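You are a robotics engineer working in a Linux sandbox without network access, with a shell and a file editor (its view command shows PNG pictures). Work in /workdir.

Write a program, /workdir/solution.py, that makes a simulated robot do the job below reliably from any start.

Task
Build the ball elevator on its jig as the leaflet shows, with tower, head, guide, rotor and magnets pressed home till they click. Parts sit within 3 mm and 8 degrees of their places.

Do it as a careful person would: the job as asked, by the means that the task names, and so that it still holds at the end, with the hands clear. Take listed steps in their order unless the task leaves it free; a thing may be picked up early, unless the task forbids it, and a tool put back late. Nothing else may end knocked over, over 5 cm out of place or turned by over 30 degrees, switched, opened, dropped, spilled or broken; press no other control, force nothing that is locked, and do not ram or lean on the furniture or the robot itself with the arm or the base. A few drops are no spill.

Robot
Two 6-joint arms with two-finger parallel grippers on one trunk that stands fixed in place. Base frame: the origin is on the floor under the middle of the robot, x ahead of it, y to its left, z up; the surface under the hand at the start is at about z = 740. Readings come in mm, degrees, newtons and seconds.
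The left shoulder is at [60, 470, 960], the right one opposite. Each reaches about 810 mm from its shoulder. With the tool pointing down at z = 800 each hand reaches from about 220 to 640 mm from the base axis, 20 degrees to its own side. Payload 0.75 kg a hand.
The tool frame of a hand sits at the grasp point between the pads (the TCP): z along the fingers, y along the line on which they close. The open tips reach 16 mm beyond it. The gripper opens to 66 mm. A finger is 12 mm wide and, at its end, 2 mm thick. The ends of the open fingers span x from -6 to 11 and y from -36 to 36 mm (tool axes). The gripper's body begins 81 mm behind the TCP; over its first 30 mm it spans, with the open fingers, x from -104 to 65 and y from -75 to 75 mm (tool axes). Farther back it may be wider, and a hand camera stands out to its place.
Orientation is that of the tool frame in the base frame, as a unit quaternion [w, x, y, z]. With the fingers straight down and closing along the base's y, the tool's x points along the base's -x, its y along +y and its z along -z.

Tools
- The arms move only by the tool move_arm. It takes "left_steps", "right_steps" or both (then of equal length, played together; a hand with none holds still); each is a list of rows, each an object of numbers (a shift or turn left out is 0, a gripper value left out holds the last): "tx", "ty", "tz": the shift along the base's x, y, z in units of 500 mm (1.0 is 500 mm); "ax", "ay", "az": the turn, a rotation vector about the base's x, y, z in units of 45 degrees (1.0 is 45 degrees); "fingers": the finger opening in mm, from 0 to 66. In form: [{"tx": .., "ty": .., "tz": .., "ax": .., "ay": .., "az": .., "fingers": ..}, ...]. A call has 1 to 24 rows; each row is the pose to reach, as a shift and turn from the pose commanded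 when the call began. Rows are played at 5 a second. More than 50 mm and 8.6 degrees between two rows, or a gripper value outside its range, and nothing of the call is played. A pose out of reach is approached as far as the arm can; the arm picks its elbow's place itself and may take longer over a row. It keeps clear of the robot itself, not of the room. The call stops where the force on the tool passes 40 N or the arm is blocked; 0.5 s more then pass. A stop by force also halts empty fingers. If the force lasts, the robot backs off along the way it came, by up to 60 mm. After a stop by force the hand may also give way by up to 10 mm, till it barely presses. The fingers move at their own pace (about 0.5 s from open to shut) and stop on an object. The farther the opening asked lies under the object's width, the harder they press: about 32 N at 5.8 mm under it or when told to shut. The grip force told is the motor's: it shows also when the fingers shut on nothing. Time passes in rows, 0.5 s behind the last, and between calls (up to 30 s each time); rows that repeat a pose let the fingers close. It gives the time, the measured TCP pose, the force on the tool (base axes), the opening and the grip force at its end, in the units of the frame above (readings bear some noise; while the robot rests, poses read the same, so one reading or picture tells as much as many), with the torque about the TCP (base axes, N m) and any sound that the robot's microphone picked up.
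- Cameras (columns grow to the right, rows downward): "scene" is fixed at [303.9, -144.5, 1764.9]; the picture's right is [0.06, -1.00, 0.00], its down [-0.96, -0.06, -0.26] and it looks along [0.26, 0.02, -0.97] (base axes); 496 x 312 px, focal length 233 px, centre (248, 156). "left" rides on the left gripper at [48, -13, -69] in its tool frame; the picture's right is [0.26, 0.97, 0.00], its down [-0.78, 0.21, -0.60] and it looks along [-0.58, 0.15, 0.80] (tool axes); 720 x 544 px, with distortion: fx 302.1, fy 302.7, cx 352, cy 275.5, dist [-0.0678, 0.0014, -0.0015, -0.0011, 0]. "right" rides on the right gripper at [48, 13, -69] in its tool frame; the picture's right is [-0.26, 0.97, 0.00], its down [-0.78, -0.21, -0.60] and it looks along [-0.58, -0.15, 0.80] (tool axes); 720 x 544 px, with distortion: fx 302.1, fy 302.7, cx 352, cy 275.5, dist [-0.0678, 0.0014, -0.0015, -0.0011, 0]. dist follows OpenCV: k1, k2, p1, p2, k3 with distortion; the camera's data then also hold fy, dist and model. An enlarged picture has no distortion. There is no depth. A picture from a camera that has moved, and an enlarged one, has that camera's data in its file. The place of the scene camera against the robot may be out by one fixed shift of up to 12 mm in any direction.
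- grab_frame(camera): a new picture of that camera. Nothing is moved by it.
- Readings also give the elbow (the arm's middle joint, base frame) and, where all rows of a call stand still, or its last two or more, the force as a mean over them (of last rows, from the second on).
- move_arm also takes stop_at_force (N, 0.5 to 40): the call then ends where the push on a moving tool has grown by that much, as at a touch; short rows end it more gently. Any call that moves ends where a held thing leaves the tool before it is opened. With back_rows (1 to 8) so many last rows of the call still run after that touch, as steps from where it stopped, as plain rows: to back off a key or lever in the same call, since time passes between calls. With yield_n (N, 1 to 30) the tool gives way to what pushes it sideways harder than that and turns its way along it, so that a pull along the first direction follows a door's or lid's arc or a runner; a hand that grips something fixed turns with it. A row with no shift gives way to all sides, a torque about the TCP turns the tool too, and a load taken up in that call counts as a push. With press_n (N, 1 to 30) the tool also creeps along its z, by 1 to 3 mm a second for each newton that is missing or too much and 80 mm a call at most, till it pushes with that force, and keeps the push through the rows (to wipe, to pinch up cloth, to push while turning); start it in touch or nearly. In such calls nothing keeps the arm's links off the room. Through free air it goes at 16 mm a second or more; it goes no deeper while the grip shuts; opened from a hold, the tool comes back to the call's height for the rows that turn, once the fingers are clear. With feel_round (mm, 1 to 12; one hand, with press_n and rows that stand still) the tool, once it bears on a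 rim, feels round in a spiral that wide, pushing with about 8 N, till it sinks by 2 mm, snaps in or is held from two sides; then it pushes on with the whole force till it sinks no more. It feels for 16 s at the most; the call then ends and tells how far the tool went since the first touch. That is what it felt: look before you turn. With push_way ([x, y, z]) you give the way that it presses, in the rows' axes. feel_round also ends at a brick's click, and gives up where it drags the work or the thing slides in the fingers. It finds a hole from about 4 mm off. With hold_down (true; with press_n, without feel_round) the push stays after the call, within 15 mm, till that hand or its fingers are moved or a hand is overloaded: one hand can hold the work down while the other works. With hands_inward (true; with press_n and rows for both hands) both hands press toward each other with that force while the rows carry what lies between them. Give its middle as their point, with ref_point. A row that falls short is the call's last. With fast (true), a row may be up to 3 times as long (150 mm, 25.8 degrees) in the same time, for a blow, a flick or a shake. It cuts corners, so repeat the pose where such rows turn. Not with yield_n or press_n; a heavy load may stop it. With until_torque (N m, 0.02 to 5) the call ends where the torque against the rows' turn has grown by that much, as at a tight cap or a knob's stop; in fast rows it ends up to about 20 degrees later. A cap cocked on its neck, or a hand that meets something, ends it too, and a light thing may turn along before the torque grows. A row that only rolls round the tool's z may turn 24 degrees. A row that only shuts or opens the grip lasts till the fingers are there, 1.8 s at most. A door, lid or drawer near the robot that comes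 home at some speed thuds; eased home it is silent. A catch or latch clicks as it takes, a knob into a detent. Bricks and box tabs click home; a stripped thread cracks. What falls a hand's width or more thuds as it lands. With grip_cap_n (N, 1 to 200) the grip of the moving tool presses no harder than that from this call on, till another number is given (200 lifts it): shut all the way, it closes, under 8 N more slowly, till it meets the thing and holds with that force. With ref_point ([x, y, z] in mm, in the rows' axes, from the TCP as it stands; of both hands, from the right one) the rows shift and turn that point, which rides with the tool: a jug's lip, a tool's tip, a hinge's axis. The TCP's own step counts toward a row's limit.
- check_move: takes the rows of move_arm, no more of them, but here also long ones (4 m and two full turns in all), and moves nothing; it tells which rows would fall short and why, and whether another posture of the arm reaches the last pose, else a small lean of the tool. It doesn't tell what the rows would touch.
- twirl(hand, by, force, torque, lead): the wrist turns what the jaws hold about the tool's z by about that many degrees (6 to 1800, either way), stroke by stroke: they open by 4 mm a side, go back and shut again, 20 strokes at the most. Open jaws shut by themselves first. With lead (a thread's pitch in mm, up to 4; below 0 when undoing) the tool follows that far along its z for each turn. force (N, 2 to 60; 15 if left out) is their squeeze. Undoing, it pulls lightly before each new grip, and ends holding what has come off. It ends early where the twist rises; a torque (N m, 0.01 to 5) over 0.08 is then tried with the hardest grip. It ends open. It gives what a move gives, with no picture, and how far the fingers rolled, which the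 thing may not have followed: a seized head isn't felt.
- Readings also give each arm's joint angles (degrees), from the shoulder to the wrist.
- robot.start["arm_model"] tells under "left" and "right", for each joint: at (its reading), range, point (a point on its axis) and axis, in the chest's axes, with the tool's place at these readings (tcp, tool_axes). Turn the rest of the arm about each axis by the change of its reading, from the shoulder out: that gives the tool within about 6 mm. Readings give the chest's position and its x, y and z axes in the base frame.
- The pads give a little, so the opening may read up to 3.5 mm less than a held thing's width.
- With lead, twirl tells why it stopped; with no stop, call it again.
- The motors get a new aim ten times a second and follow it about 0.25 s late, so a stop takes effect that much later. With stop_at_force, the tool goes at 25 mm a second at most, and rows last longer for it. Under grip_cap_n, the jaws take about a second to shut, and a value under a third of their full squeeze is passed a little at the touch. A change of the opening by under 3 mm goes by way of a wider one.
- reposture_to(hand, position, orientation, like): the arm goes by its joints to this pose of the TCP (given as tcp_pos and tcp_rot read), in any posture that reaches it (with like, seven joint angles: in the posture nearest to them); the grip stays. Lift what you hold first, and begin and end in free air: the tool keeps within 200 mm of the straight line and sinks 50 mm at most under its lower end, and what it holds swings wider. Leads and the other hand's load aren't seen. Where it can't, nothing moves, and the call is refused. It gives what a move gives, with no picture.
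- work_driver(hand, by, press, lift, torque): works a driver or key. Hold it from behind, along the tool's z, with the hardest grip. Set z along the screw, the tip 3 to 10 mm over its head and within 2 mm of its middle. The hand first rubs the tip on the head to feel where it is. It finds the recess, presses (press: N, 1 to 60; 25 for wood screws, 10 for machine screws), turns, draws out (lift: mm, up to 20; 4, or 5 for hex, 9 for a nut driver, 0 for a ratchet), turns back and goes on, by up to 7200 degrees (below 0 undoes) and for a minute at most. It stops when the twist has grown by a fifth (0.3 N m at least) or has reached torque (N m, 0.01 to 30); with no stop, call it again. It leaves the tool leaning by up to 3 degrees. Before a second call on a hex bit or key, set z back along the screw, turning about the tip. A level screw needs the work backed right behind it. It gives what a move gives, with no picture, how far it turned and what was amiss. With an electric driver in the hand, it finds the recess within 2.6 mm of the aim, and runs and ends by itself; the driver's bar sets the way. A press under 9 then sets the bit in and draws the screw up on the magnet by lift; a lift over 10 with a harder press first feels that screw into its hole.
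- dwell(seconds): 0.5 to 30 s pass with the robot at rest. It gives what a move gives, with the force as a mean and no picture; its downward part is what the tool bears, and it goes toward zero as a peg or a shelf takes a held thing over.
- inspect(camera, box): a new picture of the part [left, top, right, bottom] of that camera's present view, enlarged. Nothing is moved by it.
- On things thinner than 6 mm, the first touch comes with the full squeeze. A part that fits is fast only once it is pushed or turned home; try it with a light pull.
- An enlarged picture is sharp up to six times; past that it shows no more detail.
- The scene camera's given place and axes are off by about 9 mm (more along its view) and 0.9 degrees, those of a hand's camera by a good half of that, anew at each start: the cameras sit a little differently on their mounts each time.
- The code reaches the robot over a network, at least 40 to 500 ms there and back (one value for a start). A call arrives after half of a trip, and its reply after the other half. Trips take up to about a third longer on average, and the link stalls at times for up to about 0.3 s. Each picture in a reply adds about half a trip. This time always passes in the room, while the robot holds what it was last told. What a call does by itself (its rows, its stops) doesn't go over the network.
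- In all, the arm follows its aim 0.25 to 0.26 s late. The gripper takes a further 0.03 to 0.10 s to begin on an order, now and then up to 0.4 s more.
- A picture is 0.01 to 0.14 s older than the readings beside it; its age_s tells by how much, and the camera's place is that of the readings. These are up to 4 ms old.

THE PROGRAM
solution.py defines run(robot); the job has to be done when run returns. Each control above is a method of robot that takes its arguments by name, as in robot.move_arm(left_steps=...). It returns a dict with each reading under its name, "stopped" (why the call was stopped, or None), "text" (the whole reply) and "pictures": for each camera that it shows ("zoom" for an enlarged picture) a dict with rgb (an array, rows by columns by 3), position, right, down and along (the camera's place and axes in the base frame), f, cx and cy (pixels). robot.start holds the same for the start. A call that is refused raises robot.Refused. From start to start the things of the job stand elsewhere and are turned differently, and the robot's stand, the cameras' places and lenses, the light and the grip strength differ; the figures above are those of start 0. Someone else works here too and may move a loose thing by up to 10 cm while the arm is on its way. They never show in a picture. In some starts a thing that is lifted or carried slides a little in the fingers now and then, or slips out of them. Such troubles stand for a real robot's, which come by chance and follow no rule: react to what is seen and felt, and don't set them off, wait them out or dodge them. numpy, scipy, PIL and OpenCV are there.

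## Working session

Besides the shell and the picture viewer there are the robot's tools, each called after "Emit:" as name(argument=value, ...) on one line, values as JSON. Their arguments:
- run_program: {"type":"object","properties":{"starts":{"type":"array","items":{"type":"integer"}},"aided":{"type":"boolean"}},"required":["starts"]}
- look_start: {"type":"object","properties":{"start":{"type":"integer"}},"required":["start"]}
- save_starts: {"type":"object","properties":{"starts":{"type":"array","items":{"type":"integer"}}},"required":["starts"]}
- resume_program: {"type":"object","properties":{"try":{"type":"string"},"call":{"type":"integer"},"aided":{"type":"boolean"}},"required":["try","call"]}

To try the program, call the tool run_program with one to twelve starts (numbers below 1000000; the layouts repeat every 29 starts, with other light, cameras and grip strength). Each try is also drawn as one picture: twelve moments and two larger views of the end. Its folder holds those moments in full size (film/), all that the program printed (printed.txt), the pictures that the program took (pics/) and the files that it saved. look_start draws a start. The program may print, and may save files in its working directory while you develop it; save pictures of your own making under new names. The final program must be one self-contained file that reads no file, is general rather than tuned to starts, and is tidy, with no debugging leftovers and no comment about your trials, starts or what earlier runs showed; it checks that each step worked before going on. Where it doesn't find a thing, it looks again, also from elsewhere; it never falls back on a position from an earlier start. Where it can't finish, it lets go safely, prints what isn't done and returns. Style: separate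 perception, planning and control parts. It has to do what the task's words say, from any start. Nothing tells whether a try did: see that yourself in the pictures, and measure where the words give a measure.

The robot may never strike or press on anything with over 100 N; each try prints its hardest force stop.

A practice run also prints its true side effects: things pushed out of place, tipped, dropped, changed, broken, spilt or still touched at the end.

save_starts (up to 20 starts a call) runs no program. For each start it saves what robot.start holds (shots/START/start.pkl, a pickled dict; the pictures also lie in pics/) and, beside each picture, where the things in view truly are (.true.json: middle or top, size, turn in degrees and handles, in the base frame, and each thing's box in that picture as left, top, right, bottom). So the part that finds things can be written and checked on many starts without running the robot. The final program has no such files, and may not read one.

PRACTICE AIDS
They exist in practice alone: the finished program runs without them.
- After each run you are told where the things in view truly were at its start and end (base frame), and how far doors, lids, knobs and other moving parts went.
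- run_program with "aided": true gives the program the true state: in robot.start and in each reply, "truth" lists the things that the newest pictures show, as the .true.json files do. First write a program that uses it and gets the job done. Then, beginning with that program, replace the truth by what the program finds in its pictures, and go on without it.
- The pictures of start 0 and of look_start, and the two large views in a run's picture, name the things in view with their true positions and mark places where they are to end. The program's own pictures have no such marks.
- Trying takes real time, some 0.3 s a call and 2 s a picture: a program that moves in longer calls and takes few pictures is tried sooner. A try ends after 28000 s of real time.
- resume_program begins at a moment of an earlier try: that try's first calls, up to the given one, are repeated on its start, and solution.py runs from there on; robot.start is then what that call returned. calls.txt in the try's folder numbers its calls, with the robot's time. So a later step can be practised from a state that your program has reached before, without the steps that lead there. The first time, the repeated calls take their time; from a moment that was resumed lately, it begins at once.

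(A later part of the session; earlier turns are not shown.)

```bash
cd /workdir && ls && wc -l src/*.py
```

```text
exp
pics
runs
shots
solution.py
src
start0
tmp
tools
    18 src/00_head.py
   276 src/10_geometry.py
    77 src/15_kinematics.py
   144 src/20_shapes.py
   315 src/30_vision.py
   139 src/35_map.py
   363 src/40_finding.py
   192 src/50_space.py
   179 src/55_grasps.py
   219 src/60_control.py
   222 src/70_bench.py
   271 src/80_handling.py
  2415 total
```

```bash
cd /workdir && cat src/80_handling.py
```

```text
# ======================================================================================================
# Control: taking parts, setting them down and putting them in
# ======================================================================================================

class Fitter(Bench):
    """The bench with the skills of handling parts."""

    @property
    def built(self):
        return [thing for thing in self.things if self.jig in thing.chain()]

    def glance(self, arm, part, T):
        """The pose of a loose part as this hand's camera sees it from close by, or None if it isn't near pose T."""
        seen = Thing(part.kind, T)
        view = self.rig.look(arm, seen.centre, seen.shape.radius + 10)
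        trials = []
        for reaches in ((2, 1.2, 0.7), (5, 3.5, 2, 1.2, 0.7)):
            seen.local = T
            fit([(view, seen)], [seen], [level_tie(seen, 2, 1, 1, 2)], reaches, self.near(part), 150)
            trials.append((quality(view, seen, self.near(part)), seen.T))
        score, seen.local = max(trials, key=first)
        log("   glance", part.kind, score, seen.centre - apply(T, seen.shape.centre), gap(T, seen.T)[1]), keep("glance", view, seen)
        return seen.T if score > SURE[part.kind] - 0.1 else None

    def seize(self, arm, part, twist, grasp, width):
        """Shuts the fingers on a part, turned by the twist, with the tool at the grasp in its frame.

        Gives the part's pose in the tool frame just before they shut, or None if it isn't there.
        """
        rig, T = self.rig, part.T @ twist
        opening = widest_opening(arm.limb, T @ grasp, width, self.space(arm, [part], other=False))
        rig.grip(arm, opening)
        self.go(arm, arm.limb.posture(T @ grasp @ shift(z=-STAND_OFF)))
        for back in (14, 0):
            T = self.glance(arm, part, T)
            if T is None:
                self.withdraw(arm, 20)
                return None
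            rig.slide(arm, T @ grasp @ shift(z=-back), free=back > 0)
            rig.settle(arm, T @ grasp @ shift(z=-back), (1.2, 1, 1.2 + back / 7, 1.5, 1.5, 1.5), pose(PAD), 4)
        in_hand = inverse(arm.tool) @ T
        rig.relax(arm)
        rig.grip(arm, 0)
        log("   gripped", part.kind, arm.opening, width, difference(inverse(in_hand), grasp))
        if not -4 < arm.opening - width < 2:
            rig.grip(arm, opening)
            self.withdraw(arm)
            raise Setback("the fingers missed the %s" % part.kind)
        return in_hand

    def pick(self, arm, part, twist, grasp, width):
        """Takes a loose part and lifts it."""
        rig, in_hand = self.rig, self.seize(arm, part, twist, grasp, width)
        if in_hand is None:
            if not self.pinpoint(part):
                self.lose(part)
            raise Setback("the %s isn't where it was" % part.kind)
        self.map.drop(part)
        x, _, z, _, angle, _ = difference(pose(PAD), in_hand @ grasp @ pose(PAD))
        arm.held, arm.in_hand = part, shift(x, 0, z) @ turn_about(PAD, Y * angle) @ inverse(grasp)
        rig.slide(arm, shift(z=35) @ arm.tool, 40)
        self.check_hold(arm)

    def check_hold(self, arm):
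        """Looks how the part lies in the fingers."""
        part = arm.held
        view = self.rig.look(arm, apply(arm.tool @ arm.in_hand, part.shape.centre), part.shape.radius + 6)
        score, in_hand = find_in_hand(view, part.kind, arm.in_hand)
        log("   hold", part.kind, score, arm.opening, difference(pose(PAD), in_hand @ inverse(arm.in_hand) @ pose(PAD)))
        keep("hold", view, Thing(part.kind, arm.tool @ in_hand))
        if arm.opening < 2:
            raise Setback("the %s has left the fingers" % part.kind)
        if score > 0.4:
            arm.in_hand = in_hand

    def withdraw(self, arm, by=STAND_OFF):
        self.rig.slide(arm, arm.tool @ shift(z=-by))

    def let_go(self, arm, part):
        arm.held = None
        self.rig.grip(arm, widest_opening(arm.limb, arm.tool, arm.opening, self.space(arm, [part], other=False)))
        self.withdraw(arm)

    def set_down(self, arm, goal):
        """Lays the held part down at this pose, and looks how it has come to lie."""
        part, tool = arm.held, goal @ inverse(arm.in_hand)
        self.go(arm, arm.limb.posture(shift(z=35) @ tool))
        self.check_hold(arm)
        tool = goal @ inverse(arm.in_hand)
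        self.rig.slide(arm, shift(z=5) @ tool)
        self.feed(arm, shift(z=-5) @ tool, -Z, apply(arm.in_hand, part.shape.centre), 2)
        part.local = arm.tool @ arm.in_hand
        self.let_go(arm, part)
        if not self.pinpoint(part):
            self.lose(part)

    def post_observer(self, arm, point):
        """Brings the other hand's camera to where it sees this point from the side; tells whether it could."""
        observer = self.rig.other(arm)
        directions = heading(np.arange(0, 360, 15), np.array([[12], [25], [40], [55]])).reshape(-1, 3)
        postures, directions = lookouts(observer.limb, point, directions, (150, 200, 260, 330))
        eyes = apply_each(observer.limb.tool(postures), observer.limb.mount[:3, 3])
        own = unit(arm.limb.camera(arm.reading)[:3, 3] - point)
        costs = 3 * (directions @ own) ** 2 + norm(eyes - point, axis=1) / 150 + 0.3 * effort(postures, observer.q)
        screens = [Body(arm.tool, finger_shape(round(arm.opening))), Body(arm.tool, HAND_BODY)] + self.built
        spots = apply(arm.tool @ arm.in_hand, arm.held.shape.skin)
        spots = spots[np.argsort(norm(spots - point, axis=1))[:24]]
        for direction in np.unique(directions, axis=0):
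            hidden = np.any([screen.hides(spots, point + 250 * direction, 0) for screen in screens], 0)
            costs[(directions == direction).all(1)] += 4 * hidden.mean()
        index = first_clear(observer.limb, postures, costs, observer.balls(), self.space(observer), 38)
        if index is not None:
            stations = find_path(observer.limb, observer.q, postures[index], observer.balls(), self.space(observer), self.margin)
            if stations is not None:
                self.rig.follow(observer, joined(stations, 10))
                return True
        return False

    def steadying_hold(self, arm, space):
        """The cost, part, grasp and width of this arm's best hold on the elevator."""
        options = []
        for part in self.built:
            if part.kind in ("tower", "head"):
                holds = grasps(part.kind)
                costs = hold_costs(arm.limb, part.kind, holds, part.T, 0 * Z, space(part))[0] + holds.costs / 2
                best = costs.argmin()
                options.append((costs[best] + 2 * (part.kind == "head"), part, holds.tools[best], holds.widths[best]))
        return min(options, key=first)

    def steady(self, arm):
        """Takes hold of the elevator with the other hand; gives the part that it holds."""
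        holder = self.rig.other(arm)
        cost, part, grasp, width = self.steadying_hold(holder, lambda part: self.space(holder, [part]))
        log("STEADY", part.kind, cost, grasp[:3, 2], apply(grasp, PAD))
        if np.isinf(cost) or self.seize(holder, part, np.eye(4), grasp, width) is None:
            raise Setback("the elevator can't be held")
        self.rig.relax(holder)
        return part

    def line_up(self, arm, observed):
        """Measures the held part against the elevator, and how far this arm's reckoning is off from the map."""
        part, join, built = arm.held, JOINS[arm.held.kind], self.built
        nose = apply(arm.tool @ arm.in_hand, join.nose)
        views = [self.rig.look(arm, nose, radius) for radius in (90, 0.6 * part.shape.radius + 16)]
        tool = Body(arm.bias @ arm.tool)
        held = Thing(part.kind, arm.in_hand, tool)
        for view in views:
            view.camera.local, view.camera.on = arm.limb.mount, tool
        free = [tool, held] + [thing for thing in built if thing.on]
        ties = [Tie(tool, (1.5, 0.4), axes=pose(PAD)), hold_tie(held, tool, 0.5)]
        ties += [Tie(thing, JOINS[thing.kind].play, thing.on, thing.seat) for thing in free[2:]]
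        if observed:
            view = self.rig.look(self.rig.other(arm), nose, part.shape.radius + 22)
            view.screens[1:] = [Body(np.eye(4), screen.shape, tool) for screen in view.screens[1:]]
            views.append(view)
            free.append(view.camera)
            ties.append(Tie(view.camera, (1.5, 0.3), axes=inverse(view.camera.T) @ pose(nose)))
        bodies = built + [held]
        pairs = [(view, body) for view in views for body in bodies]
        traces, covariance = fit(pairs, free, ties, (3, 2, 1.2, 0.7, 0.5), bodies, 120)
        log("   line up", apply(tool.T, PAD) - apply(arm.tool, PAD), "in hand", difference(arm.in_hand @ pose(join.nose), held.local @ pose(join.nose)).round(1),
            " ".join("%s%d=%d" % (t.body.kind[:2], views.index(t.view), 100 * t.support()) for t in traces if len(t) > 20 and (t.body is held or t.body.kind == join.host or t.support() < .4)))
        for view in views: keep("line", view, *bodies)
        seen = [trace for trace in traces if trace.body is not held and trace.view.limb is arm.limb]
        if sum(trace.support() * len(trace) for trace in seen) < 0.4 * sum(map(len, seen)):
            raise Setback("the elevator isn't where it was")
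        arm.in_hand, arm.bias = held.local, tool.T @ inverse(arm.tool)

    def enter(self, arm, mouth, nose):
        """Takes the nose (a frame riding on the tool) into a hole whose mouth it meets with the tool at this pose."""
        step, at_mouth = arm.surest_step(nose), arm.limb.posture(mouth)
        line = (carry_over(nose) @ arm.limb.rates(at_mouth) @ step)[:3]
        self.rig.settle(arm, arm.limb.tool(at_mouth - 2.5 * step), (0.45, 0.45, 1.6, 1, 1, 1),
                        nose @ pose(axes=axes_from(line, Y)), 10)
        start, arm.way = arm.q, np.sign(step.round(4))
        height = difference(mouth @ nose, arm.tool @ nose)[2]
        for beyond in (0.5, 2, 3.5):
            self.rig.ease({arm: arm.moving_aim(start + (height + beyond) * step, arm.way)})
            log("   try e", str(difference(mouth @ nose, arm.tool @ nose)[:3].round(1).tolist()).replace(" ", ""))
            if difference(mouth @ nose, arm.tool @ nose)[2] < -1.2:
                break

    def feed(self, arm, goal, way, nose, most, steadied=False):
        """Pushes the nose (tool frame) this way till it clicks, passes the goal or withstands so many N.

        A hand that steadies the elevator pushes back.
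        """
        rig, clicks, holder = self.rig, self.rig.clicks, self.rig.other(arm)
        stand, force, counter = holder.tool, 0.0, 0.0
        lever = steadied * (apply(goal, nose)[2] - TABLE - 9) / (apply(stand, PAD)[2] - TABLE - 9)
        short = (apply(goal, nose) - apply(arm.tool, nose)) @ way
        for _ in range(40):
            ahead = (apply(arm.tool, nose) - apply(goal, nose)) @ way + (1.5 if short < 9 else 3)
            aims = {arm: arm.bearing_aim(pose(way * ahead) @ goal, way, force * way, apply(arm.tool, nose))}
            if steadied:
                aims[holder] = holder.bearing_aim(stand, 0 * way, -(lever * force + counter) * way - 4 * Z, apply(stand, PAD))
            rig.ease(aims)
            given = (apply(holder.tool, PAD) - apply(stand, PAD)) @ way
            counter = np.clip(counter + 0.6 * given, -3, 5)
            before, short = short, (apply(goal, nose) - apply(arm.tool, nose)) @ way + lever * given
            log("   try", "%.0fN" % force, "%.1f/%.1f%s" % (short, norm(np.cross(apply(goal, nose) - apply(arm.tool, nose), way)), "/%.1f" % given if steadied else ""))
            if rig.clicks > clicks and short < 2.5 or short < -3 or before - short < 0.3 and force >= most:
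                break
            force = np.clip(force + (2 + force / 5 if before - short < 0.5 else -(before - short > 2)), 0, most)
        rig.relax(*aims)

    def insert(self, arm, host, seat):
        """Puts the held part into its seat on the host, and lets go of it."""
        rig, part, join = self.rig, arm.held, JOINS[arm.held.kind]
        level, slant = abs((host.T @ seat)[2, 2]) < 0.5, -0.18 * (part.kind in ("motor", "head"))

        def tool_at(height):
            return inverse(arm.bias) @ host.T @ seat @ shift(slant * max(0, height - join.depth), 0, height) @ inverse(arm.in_hand)

        def offset():
            return difference(host.T @ seat @ pose(join.nose), arm.bias @ arm.tool @ arm.in_hand @ pose(join.nose))

        arm.bias = np.eye(4)
        self.go(arm, arm.limb.posture(tool_at(35)))
        steadied = level and self.steady(arm)
        self.check_hold(arm)
        self.line_up(arm, level)
        rig.slide(arm, tool_at(join.depth + 6))
        observed = level or self.post_observer(arm, apply(host.T @ seat @ shift(z=join.depth + 3), join.nose))
        self.line_up(arm, observed)
        fast, force = rig.clicks - rig.pops, join.force
        for _ in range(8):
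            if offset()[2] > join.depth:
                self.enter(arm, tool_at(join.depth), arm.in_hand @ pose(join.nose))
            self.feed(arm, tool_at(0), -(tool_at(0) @ arm.in_hand)[:3, 2], apply(arm.in_hand, join.nose), force, level)
            self.check_hold(arm)
            self.line_up(arm, observed)
            log("FED", part.kind, offset(), rig.clicks, rig.pops)
            if offset()[2] < 1.5 and (rig.clicks - rig.pops > fast or not join.clicks):
                break
            if offset()[2] < join.depth - 1.5:
                force = min(force + 3, 2 * join.force)
            else:
                rig.slide(arm, tool_at(join.depth + 4), free=False)
                self.line_up(arm, observed)
        else:
            rig.slide(arm, tool_at(join.depth + 12), free=False)
            raise Setback("the %s didn't go in" % part.kind)
        part.local, part.seat, part.on = inverse(host.T) @ arm.bias @ arm.tool @ arm.in_hand, seat, host
        self.let_go(arm, part)
        if steadied:
            self.let_go(rig.other(arm), steadied)
        for each in self.arms:
            keep("done", rig.look(each, part.centre, part.shape.radius + 15), *self.built)

    def bring(self, kind, place=0):
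        """Gets one part of this kind into its seat."""
        join, limbs = JOINS[kind], [arm.limb for arm in self.arms]
        host = next(thing for thing in self.built if thing.kind == join.host)
        seat, fees = turn(Z * 120 * place) @ join.seat, (0, 0)
        if kind in ("rotor", "magnet"):
            fees = [self.steadying_hold(arm, lambda part: self.space(arm, [part], other=False))[0] for arm in self.arms[::-1]]
        for _ in range(3):
            part = next(thing for thing in self.things if thing.kind == kind and thing not in self.built)
            route = Route(limbs, part, host.T @ seat, self.things, fees)
            side, index, twist = route.first_hold(part.T, 0)
            arm = self.arms[side]
            log("PICK", kind, arm.hand, route.holds.tools[index][:3, 2], route.holds.tools[index][:3, 1], route.holds.widths[index])
            self.pick(arm, part, twist, route.holds.tools[index], route.holds.widths[index])
            goal, final = route.goal(arm.limb, arm.in_hand, arm.opening)
            if final:
                return self.insert(arm, host, inverse(host.T) @ goal)
            log("SET DOWN", goal[:3, 3])
            self.set_down(arm, goal)
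```

```bash
cd /workdir && cat src/00_head.py src/10_geometry.py src/15_kinematics.py src/20_shapes.py
```

```text
"""Builds the ball elevator on its jig with two soft arms and their hand cameras.

Lengths are in mm and angles in degrees. A pose is a 4 x 4 matrix.
The file runs from geometry and shapes through perception and planning to control and the job itself.
"""
import itertools
from collections import namedtuple
from functools import cached_property, lru_cache

import cv2
import numpy as np
from scipy.spatial import ConvexHull, cKDTree
from scipy.spatial.transform import Rotation


class Setback(Exception):
    """A step didn't go as planned."""


# ======================================================================================================
# Geometry
# ======================================================================================================

X, Y, Z = np.eye(3)
RAD = np.pi / 180
norm = np.linalg.norm


def first(items):
    return items[0]


def unit(v):
    v = np.asarray(v, float)
    return v / np.maximum(norm(v, axis=-1, keepdims=True), 1e-12)


def pose(position=(0, 0, 0), axes=None):
    T = np.eye(4)
    T[:3, 3] = position
    if axes is not None:
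        T[:3, :3] = axes
    return T


def shift(x=0.0, y=0.0, z=0.0):
    return pose((x, y, z))


def turn(vector):
    """The pose turned by this rotation vector."""
    return pose(axes=cv2.Rodrigues(np.asarray(vector, float) * RAD)[0])


def turn_about(point, vector):
    return pose(point) @ turn(vector) @ pose(-np.asarray(point, float))


def turn_of(T):
    return Rotation.from_matrix(T[:3, :3]).as_rotvec(degrees=True)


def turn_between(a, b):
    """The shortest rotation vector that takes direction a to direction b."""
    return unit(np.cross(a, b)) * angle_between(a, b)


def angle_between(a, b):
    return np.arccos(np.clip((unit(a) * unit(b)).sum(-1), -1, 1)) / RAD


def inverse(T):
    return np.linalg.inv(T)


def apply(T, points):
    return np.asarray(points, float) @ T[:3, :3].T + T[:3, 3]


def apply_each(stack, point):
    return stack[..., :3, :3] @ point + stack[..., :3, 3]


def nudged(T, step):
    """T moved by a shift and a rotation vector given in its own axes."""
    return T @ pose(step[:3]) @ turn(step[3:])


def difference(A, B):
    """The step for which nudged(A, step) is B."""
    E = inverse(A) @ B
    return np.r_[E[:3, 3], turn_of(E)]


def gap(A, B):
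    """Distance and angle between two poses."""
    step = difference(A, B)
    return norm(step[:3]), norm(step[3:])


def axes_from(z, y):
    """Axes with this z, and y as near to the given one as can be; works on stacks of vectors."""
    z, y = np.broadcast_arrays(unit(z), y)
    x = unit(np.cross(y, z))
    return np.stack([x, np.cross(z, x), z], -1)


def poses(positions, axes):
    positions, _ = np.broadcast_arrays(positions, axes[..., 0])
    T = np.zeros(positions.shape[:-1] + (4, 4))
    T[..., :3, :3], T[..., :3, 3], T[..., 3, 3] = axes, positions, 1
    return T


def heading(azimuth, elevation=0.0):
    a, e = np.broadcast_arrays(np.multiply(azimuth, RAD), np.multiply(elevation, RAD))
    return np.stack([np.cos(a) * np.cos(e), np.sin(a) * np.cos(e), np.sin(e)], -1)


def carry_over(T):
    """The matrix that gives a small step of a frame as the step of frame T, which rides on it."""
    back = T[:3, :3].T
    M = np.zeros((6, 6))
    M[:3, :3] = M[3:, 3:] = back
    M[:3, 3:] = back @ np.cross(np.eye(3), T[:3, 3]).T * RAD
    return M


def box(x0, x1, y0, y1, z0, z1):
    return np.array(list(itertools.product((x0, x1), (y0, y1), (z0, z1))), float)


def prism(outline, low, high, axis=2):
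    """The corners of a convex outline drawn out along an axis."""
    outline = np.asarray(outline, float)
    return np.vstack([np.insert(outline, axis, level, axis=1) for level in (low, high)])


def circle(radius, centre=(0, 0), sides=24):
    return centre + radius * (1 + 3.3 / sides ** 2) * heading(np.arange(sides) * 360 / sides)[:, :2]


def rounded(x0, x1, y0, y1, radius):
    corners = [(x1 - radius, y1 - radius), (x0 + radius, y1 - radius),
               (x0 + radius, y0 + radius), (x1 - radius, y0 + radius)]
    return np.vstack([c + radius * heading(90 * k + np.linspace(0, 90, 5))[:, :2] for k, c in enumerate(corners)])


def mirrored(half):
    """An outline from its half at positive y."""
    return np.vstack([half, np.multiply(half, (1, -1))])


def planes_of(corners):
    planes = ConvexHull(corners).equations
    alike = np.abs(planes[:, None] - planes[None]).max(-1) < 1e-4
    return planes[alike.argmax(1) == np.arange(len(planes))]


def clipped(corners, plane):
    """The part of a convex piece behind a plane, or None."""
    height = corners @ plane[:3] + plane[3]
    if height.min() > -1e-3:
        return None
    low, high = height < -1e-6, height > 1e-6
    share = (height[low][:, None] / (height[low][:, None] - height[high]))[..., None]
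    crossings = corners[low][:, None] * (1 - share) + corners[high] * share
    points = np.vstack([corners[~high], crossings.reshape(-1, 3)])
    return points[ConvexHull(points).vertices]


def carved(pieces, *holes):
    """Convex pieces that fill the given ones less the convex holes."""
    for hole in holes:
        kept, planes = [], planes_of(hole)
        for piece in pieces:
            rest, outside = piece, []
            for plane in planes:
                outside.append(clipped(rest, -plane))
                rest = clipped(rest, plane)
                if rest is None:
                    break
            kept += [piece] if rest is None else [part for part in outside if part is not None]
        pieces = kept
    return pieces


class Shape:
    """A solid made of convex pieces, with points along its edges and over its surface."""

    def __init__(self, pieces, colour="plain", spacing=1.0):
        self.pieces, self.colour, self.spacing = [np.asarray(p, float) for p in pieces], colour, spacing
        planes = [planes_of(p) for p in self.pieces]
        self.planes = np.vstack(planes).astype(np.float32)
        ends = np.cumsum([len(p) for p in planes])
        self.spans = [slice(a, b) for a, b in zip(np.r_[0, ends], ends)]
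        corners = np.vstack(self.pieces)
        self.corners = corners[ConvexHull(corners).vertices]
        self.low, self.high = corners.min(0), corners.max(0)
        self.centre = (self.low + self.high) / 2
        self.radius = norm(corners - self.centre, axis=1).max()

    def heights(self, points):
        return self.planes[:, :3] @ np.asarray(points, np.float32).T + self.planes[:, 3:]

    def distance(self, points):
        """A lower bound of each point's distance; negative inside."""
        heights = self.heights(points)
        return np.min([heights[span].max(0) for span in self.spans], 0)

    def blocks(self, starts, ends, margin):
        """Which of the straight lines pass through the solid, grown by the margin."""
        a = self.heights(starts) - np.float32(margin)
        rate = self.heights(np.atleast_2d(ends)) - np.float32(margin) - a
        falling = rate < 0
        crossing = -a / np.where(falling, rate - np.float32(1e-9), rate + np.float32(1e-9))
        enter, leave = np.where(falling, crossing, np.float32(0)), np.where(falling, np.float32(1), crossing)
        hit = np.zeros(len(starts), bool)
        for span in self.spans:
            hit |= enter[span].max(0, initial=0) < leave[span].min(0, initial=1)
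        return hit

    @cached_property
    def edges(self):
        """Points on the edges, their directions, the normals of the two faces, and the inner angles."""
        points, ways, faces = [], [], []
        for piece in self.pieces:
            hull = ConvexHull(piece)
            normals = hull.equations[:, :3]
            for i, k in zip(*np.nonzero(hull.neighbors > np.arange(len(normals))[:, None])):
                if normals[i] @ normals[hull.neighbors[i, k]] < 0.9999:
                    a, b = piece[np.delete(hull.simplices[i], k)]
                    count = max(1, round(norm(b - a) / self.spacing))
                    points.append(a + np.outer((np.arange(count) + 0.5) / count, b - a))
                    ways += [b - a] * count
                    faces += [normals[i]] * count
        points, ways, one = np.vstack(points), unit(ways), np.array(faces)
        pairs = cKDTree(points).query_pairs(0.55 * self.spacing, output_type="ndarray").T
        twice = (np.abs((ways[pairs[0]] * ways[pairs[1]]).sum(1)) > 0.9999) & \
                (norm(np.cross(points[pairs[0]] - points[pairs[1]], ways[pairs[0]]), axis=1) < 0.01)
        points, ways, one = (np.delete(a, pairs[1][twice], 0) for a in (points, ways, one))
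        two = np.cross(ways, one)

        def around(angle):
            angle = np.reshape(angle, (-1, 1)) * RAD
            return one * np.cos(angle) + two * np.sin(angle)

        def solid(angle):
            return self.distance(points + 0.05 * around(angle)) < 1e-4

        def border(angle, entering):
            for step in 30 / 2 ** np.arange(1, 7):
                angle = np.where(solid(angle + step) == entering, angle, angle + step)
            return angle

        inside = np.stack([solid(a) for a in range(7, 367, 30)], 1)
        enters, leaves = ~inside & np.roll(inside, -1, 1), inside & ~np.roll(inside, -1, 1)
        begin, end = border(7.0 + 30 * enters.argmax(1), True), border(7.0 + 30 * leaves.argmax(1), False)
        inner = (end - begin) % 360
        real = (enters.sum(1) == 1) & (np.abs(inner - 180) > 4)
        return tuple(a[real] for a in (points, ways, around(begin - 90), around(end + 90), inner))

    @cached_property
    def middle(self):
        """The centre of the solid's volume."""
        grid = np.stack(np.meshgrid(*np.linspace(self.low, self.high, 22).T), -1).reshape(-1, 3)
        return grid[self.distance(grid) < 0].mean(0)

    @cached_property
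    def skin(self):
        """A few dozen points spread over the solid's edges."""
        points = np.vstack([self.corners, self.edges[0]])
        chosen, distance = [], norm(points - self.centre, axis=1)
        for _ in range(48):
            chosen.append(points[distance.argmax()])
            distance = np.minimum(distance, norm(points - chosen[-1], axis=1))
        return np.array(chosen)

    def outline(self, eye, most=400):
        """The edge points seen from the eye: places, directions, the way outwards, and whether on the rim."""
        points, ways, one, two, inner = self.edges
        sight = eye - points
        faces_a, faces_b = (sight * one).sum(1) > 0, (sight * two).sum(1) > 0
        hiding = (faces_a != faces_b) & (inner < 180)
        index = np.flatnonzero(hiding | faces_a & faces_b & (np.abs(inner - 180) > 32))
        index = index[::1 + len(index) // (2 * most)]
        index = index[~self.blocks(points[index], eye, -0.02)]
        outwards = unit(np.cross(ways[index], sight[index]))
        outwards *= np.sign((outwards * (one[index] + two[index])).sum(1))[:, None]
        rim = hiding[index]
        beside = points[index][rim] + 0.3 * outwards[rim]
        rim[rim] = ~self.blocks(beside, beside + 2 * self.radius * unit(beside - eye), 0)
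        return points[index], ways[index], outwards, rim


# ======================================================================================================
# The arms' kinematics (six joints; all functions work on stacks of postures)
# ======================================================================================================

HANDS = ("left", "right")
SIDE = {"left": 1.0, "right": -1.0}
UPPER_ARM, UPPER_BEND, FOREARM, WRIST_TO_TCP = 305.85, 11.227, 300.0, 199.75
JOINT_LOW = np.array([-40, -60, 36, -168, 12, -168.0])
JOINT_HIGH = np.array([95, 69.5, 150, 168, 116, 168.0])


def other_hand(hand):
    return HANDS[1 - HANDS.index(hand)]


def spin(axis, angles):
    """Rotation matrices about one of the three axes."""
    c, s = np.cos(angles * RAD), np.sin(angles * RAD)
    i, j = (axis + 1) % 3, (axis + 2) % 3
    R = np.zeros(np.shape(angles) + (3, 3))
    R[..., axis, axis], R[..., i, i], R[..., j, j], R[..., i, j], R[..., j, i] = 1, c, c, -s, s
    return R


class Chain:
    """The links of one arm."""

    TOOL = np.array([[0, 0, 1.0], [0, 1, 0], [-1, 0, 0]])

    def __init__(self, hand, shoulder):
        self.shoulder, self.stand = np.asarray(shoulder, float), np.eye(3)
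        self.signs = np.where([1, 0, 0, 1, 0, 1], -SIDE[hand], 1)

    def links(self, q):
        """The tool's pose, and each joint's place and axis."""
        q = np.moveaxis(np.asarray(q, float) * self.signs, -1, 0)
        waist = self.stand @ spin(2, q[0])
        elbow = self.shoulder + UPPER_ARM * (waist @ spin(1, q[1] + UPPER_BEND))[..., 2]
        forearm = waist @ spin(1, q[1] + q[2] - 90) @ spin(0, q[3])
        wrist = elbow + FOREARM * forearm[..., 0]
        hand = forearm @ spin(1, q[4]) @ spin(0, q[5])
        shoulder = np.broadcast_to(self.shoulder, elbow.shape)
        places = np.stack([shoulder, shoulder, elbow, wrist, wrist, wrist], -2)
        axes = np.stack([waist[..., 2], waist[..., 1], waist[..., 1], forearm[..., 0], forearm[..., 1], hand[..., 0]], -2)
        return poses(wrist + WRIST_TO_TCP * hand[..., 0], hand @ self.TOOL), places, axes * self.signs[:, None]

    def tool(self, q):
        return self.links(q)[0]

    def rates(self, q):
        """The tool's step, in its own axes, for one degree of each joint."""
        T, places, axes = self.links(q)
        return np.hstack([np.cross(axes, T[:3, 3] - places) @ T[:3, :3] * RAD, axes @ T[:3, :3]]).T

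    def posture(self, T):
        """The joint angles that give the tool this pose; out of reach, the elbow comes out straight."""
        wrist = (T[..., :3, 3] - WRIST_TO_TCP * T[..., :3, 2] - self.shoulder) @ self.stand
        span = norm(wrist, axis=-1)
        lean = np.arctan2(np.hypot(wrist[..., 0], wrist[..., 1]), wrist[..., 2]) / RAD
        rise, drop = (np.arccos(np.clip((a * a + span * span - b * b) / (2 * a * span), -1, 1)) / RAD
                      for a, b in ((UPPER_ARM, FOREARM), (FOREARM, UPPER_ARM)))
        waist, shoulder = np.arctan2(wrist[..., 1], wrist[..., 0]) / RAD, lean - rise - UPPER_BEND
        M = np.swapaxes(self.stand @ spin(2, waist) @ spin(1, lean + drop - 90), -1, -2) @ T[..., :3, :3] @ self.TOOL.T
        roll, twist = np.arctan2(M[..., 1, 0], -M[..., 2, 0]), np.arctan2(M[..., 0, 1], M[..., 0, 2])
        bend = np.arccos(np.clip(M[..., 0, 0], -1, 1))
        return np.stack([waist, shoulder, lean + drop - shoulder, roll / RAD, bend / RAD, twist / RAD], -1) * self.signs

    def loads(self, q):
        """About the torque (N m) that the arm's own weight puts on each joint."""
        T, places, axes = self.links(q)
        shoulder, elbow, wrist = places[..., 1, :], places[..., 2, :], places[..., 3, :]
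        masses = [(0.8, 0.3 * shoulder + 0.7 * elbow, 2), (0.75, 0.4 * elbow + 0.6 * wrist, 3),
                  (1.0, T[..., :3, :] @ [-18, 0, -115, 1], 6)]
        return sum(mass * 9.81e-3 * np.cross(at[..., None, :] - places, axes)[..., 2] * (np.arange(6) < joints)
                   for mass, at, joints in masses)


# ======================================================================================================
# The kit and the fingers (a part's front is its -x, its top its +z, as it sits in the elevator)
# ======================================================================================================

TABLE = 740.0
MIDDLE = np.array([460, -60, TABLE])
TRAY_FLOOR = 4.0
ROTOR_ARM = 48.0


def tenon(outline, depth, chamfer):
    outline = np.asarray(outline, float)
    return np.vstack([prism(outline, chamfer - depth, 0),
                      prism(outline - chamfer * np.sign(outline - outline.mean(0)), -depth, 0)])


def oblong(x0, x1, y0, y1):
    return list(itertools.product((x0, x1), (y0, y1)))


def jig_shape():
    pocket = mirrored([(-45.55, 14.2), (-30.25, 29.5), (40.3, 29.5), (45.55, 24.2)])
    return Shape(carved([prism(rounded(-75, 75, -55, 55, 7.5), 2.5, 14)], prism(pocket, 9, 20)), "blue", 2.0)


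def foot_shape():
    body = np.vstack([prism(mirrored([(-45, 14), (-30, 29), (40, 29), (45, 24)]), 1.45, 14),
                      prism(mirrored([(-43.5, 13.4), (-29.4, 27.5), (39.4, 27.5), (43.5, 23.4)]), 0, 0)])
    socket = prism(mirrored([(11.3, 14.3), (31.8, 10.2)]), 5.1, 20)
    ramp = prism([(-22.15, 12.5), (8.3, 10.15), (8.3, 20), (-22.15, 20)], -16.25, -1.75, 0)
    groove = np.vstack([prism(circle(8, (0, 19.75)), -45.1, -45.1, 0), prism(circle(8, (0, 18.5)), -16, -16, 0)])
    return Shape(carved([body], socket, ramp, groove), "plain", 1.3)


def tower_shape():
    arch = np.vstack([circle(6.9, (0, 29.35)), [(-6.9, 5.65), (6.9, 5.65)]])
    body = carved([prism(rounded(-14.52, 14.52, -21, 21, 1.4), 0, 62.3)],
                  box(-20, 20, -8.27, 8.27, 54.3, 80), box(-11.87, 20, -10.27, 10.27, 54.3, 80),
                  box(8.97, 12.23, -13.25, 13.25, 42.5, 80), box(8.97, 20, -8, 8, 42.5, 80),
                  box(-11.25, 5.25, 13.1, 18.15, 54.5, 80), box(-8.72, 2.72, -18.15, -13.1, 54.5, 80),
                  prism(arch, -20, 20, 0))
    return Shape(body + [tenon(mirrored([(-10, 14), (10, 10.05)]), 9.3, 1.15)])


def head_shape():
    waist = box(-11.45, 11.45, -13.15, 13.5, 28.6, 28.6)
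    legs = carved([np.vstack([box(-11.45, 11.45, -21, 21, 0, 11.9), waist])], box(-20, 20, -10.5, 10.5, -1, 8.4))
    top = carved([np.vstack([waist, box(-21.45, 15.05, -16.05, 24.1, 47, 56.8)])],
                 prism(mirrored([(-17.28, 4.28), (-0.76, 3.02)]) + (0, 15.6), 48.6, 80),
                 prism(circle(8.23, (0, 62.36)), -40, 40, 0))
    tenons = [tenon(oblong(-8, 8, 13.35, 17.9), 8, 0.95), tenon(oblong(-5.45, 5.45, -17.9, -13.35), 8, 0.95)]
    return Shape(legs + top + tenons)


def cover_shape():
    plate = np.vstack([box(0, 2.65, -12.95, 12.95, 0.9, 34), box(0.9, 1.75, -11.9, 11.9, 0, 0)])
    return Shape([plate, box(0, 9.4, -12.95, 12.95, 23.45, 34)], "green", 0.8)


def guide_shape():
    outer = [(-12.5, 3.93), (-19.95, 0.61), (-25.06, -4.96), (-28.73, -12.54), (-30.79, -20.41), (-31.17, -26.75)]
    inner = [(-12.5, -5.5), (-14.02, -7.97), (-17.07, -9.35), (-19.68, -14.08), (-24.6, -23.57), (-26.24, -28.49)]
    wall = [prism(outer[i:i + 2] + inner[i:i + 2], 0, 13.2) for i in range(5)]
    peg = tenon(mirrored([(-8.1, 3.97), (8.1, 2.83)]), 8.1, 1.0)
    return Shape(wall + [box(-13.15, 10, -7.45, 5.85, 0, 13.2), peg], "green", 0.8)


def motor_shape():
    can = prism(circle(10.26), 13.77, 30.64, 0)
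    can = clipped(clipped(can, np.array([0, 0, 1, -8.08])), np.array([0, 0, -1, -8.08]))
    cap = prism(oblong(-6.35, 6.35, -8.2, 8.2) + oblong(-10.04, 10.04, -3.1, 3.1), 30.64, 34, 0)
    plates = [prism(rounded(-8.2, 8.2, -8.2, 8.2, 0.8), x, x + 1.08, 0) for x in (0, 6.15, 12.69)]
    shaft = np.vstack([prism(circle(2.05), -9.8, 0, 0), prism(circle(1.0), -10.5, 0, 0)])
    pieces = [can, cap, shaft, prism(circle(4.14), -1.02, 0, 0), box(0, 13.77, -7.3, 7.3, -6.4, 6.4)] + plates
    return Shape([0.98 * piece for piece in pieces], "plain", 0.8)


def rotor_shape():
    """The rotor lies on its back, with the knob along +z."""
    ring = carved([prism(circle(8, (ROTOR_ARM, 0)), 0, 9.6)], prism(circle(5.24, (ROTOR_ARM, 0)), 2.95, 20))
    arm = ring + [box(0, ROTOR_ARM - 6, -4.98, 4.98, 0, 9.6)]
    arms = [apply(turn(Z * angle), piece) for angle in (0, 120, 240) for piece in arm]
    return Shape(arms + [prism(circle(11.1), 0, 9.6), prism(circle(7.93), 9.6, 22.7)], "green", 1.2)


def tray_shape(holders):
    rim = carved([prism(rounded(-110, 110, -110, 110, 6), 0, 10)], prism(rounded(-107, 107, -107, 107, 3), 4, 20))
    return Shape(rim + holders, "plain", 3.0)


RINGS = [(-80, 72), (-40, 72), (0, 72)]
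SHAPES = {
    "jig": jig_shape(), "foot": foot_shape(), "tower": tower_shape(), "cover": cover_shape(),
    "motor": motor_shape(), "head": head_shape(), "guide": guide_shape(), "rotor": rotor_shape(),
    "magnet": Shape([np.vstack([prism(circle(5), 0.85, 14.15), prism(circle(4.15), 0, 15)])], "plain", 0.8),
    "leaflet": Shape([prism([(-96, 0), (96, 0), (38, 265)], -210, 210, 1)], "plain", 6.0),
    "table": Shape([box(-400, 400, -625, 625, -25, 0)], "plain", 20.0),
    "dark tray": tray_shape([box(64, 77, 35.5, 73, 4, 19)]),
    "white tray": tray_shape([prism(rounded(24, 86, 38, 90, 4), 4, 13)] + [prism(circle(9, c, 12), 4, 9) for c in RINGS]),
}
PARTS = ("foot", "tower", "cover", "motor", "head", "guide", "rotor", "magnet", "magnet", "magnet")

# How each part joins the elevator: what it goes into and at which pose, how deep it goes along its own -z, the point
# that goes in first, the push (N) that it needs at most, whether it clicks, and its play (mm, degrees) once it is in.
Join = namedtuple("Join", "host seat depth nose force clicks play")
JOINS = {
    "foot": Join("jig", shift(z=9), 5, (0, 0, 0), 4, False, (0.4, 0.4, 0.2, 0.4, 0.3, 0.5)),
    "tower": Join("foot", shift(21.55, 0, 15), 8.3, (0, 0, -9), 9, True, (0.2, 0.2, 0.3, 0.4, 0.4, 0.6)),
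    "cover": Join("tower", shift(9.35, 0, 42.45), 19.8, (1.3, 0, 0), 4, False, (0.3, 0.3, 0.2, 0.5, 0.8, 0.5)),
    "motor": Join("tower", shift(-23.9, 0, 62.3), 8, (18, 0, -8), 4, False, (0.6, 0.2, 0.2, 0.6, 0.8, 0.8)),
    "head": Join("tower", shift(-3, 0, 62.6), 7.7, (0, 0, -8), 15, True, (0.2, 0.2, 0.4, 0.5, 0.6, 0.5)),
    "guide": Join("head", shift(-8.8, 15.8, 56.8), 8.1, (0, 0, -8.1), 9, True, (0.3, 0.3, 0.3, 1, 1, 1)),
    "rotor": Join("motor", pose((-1.5, 0, 0), axes_from(-X, -Y)), 8.8, (0, 0, 0), 9, True, (0.2, 0.2, 1, 1.5, 1.5, 3)),
    "magnet": Join("rotor", shift(ROTOR_ARM, 0, 2.95), 6.65, (0, 0, 0), 6, True, (0.2, 0.2, 0.5, 1.5, 1.5, 1)),
}
USUAL_RESTS = {"cover": 5, "guide": 12, "magnet": 2}


def twins(kind):
    """The turns that leave a part as it looks."""
    if kind == "rotor":
        return [turn(Z * angle) for angle in (0, 120, 240)]
    return [np.eye(4)] + [turn(X * 180)] * (kind == "motor") + [turn_about((0, 0, 7.5), X * 180)] * (kind == "magnet")


FINGER_END = np.vstack([box(-1.23, 8.66, 0, 1.69, 15.26, 15.26), box(-17.58, 17.81, 4.59, 21.62, -30, -30)])
FINGER_BACK = [np.vstack([box(-16, 15.5, 3.2, 17.5, -24, -24), box(-24, 27, 4, 26, -42, -50), box(-21, 20, 5, 26, -58, -58)]),
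               box(-21, 19, 0, 24, -81, -56)]
HAND_BODY = Shape([box(-20, 16, -74, 74, -103, -78), box(-28, 26, -28, 28, -230, -100), box(-110, -28, -22, 22, -138, -96),
                   box(16, 70, -26, 26, -100, -68)], "black")
PAD = np.array([3.7, 0, 13.5])
WIDE_OPEN = 66.0


@lru_cache(maxsize=32)
def finger_shape(opening, whole=True):
    """Both fingers in the tool frame; without their back parts, they keep only the edges that are exact."""
    pieces = [FINGER_END] + FINGER_BACK * whole
    shape = Shape([(piece + Y * opening / 2) * (1, side, 1) for piece in pieces for side in (1, -1)], "black", 0.7)
    if not whole:
        shape.edges = tuple(a[shape.edges[0][:, 2] > -18] for a in shape.edges)
    return shape
```

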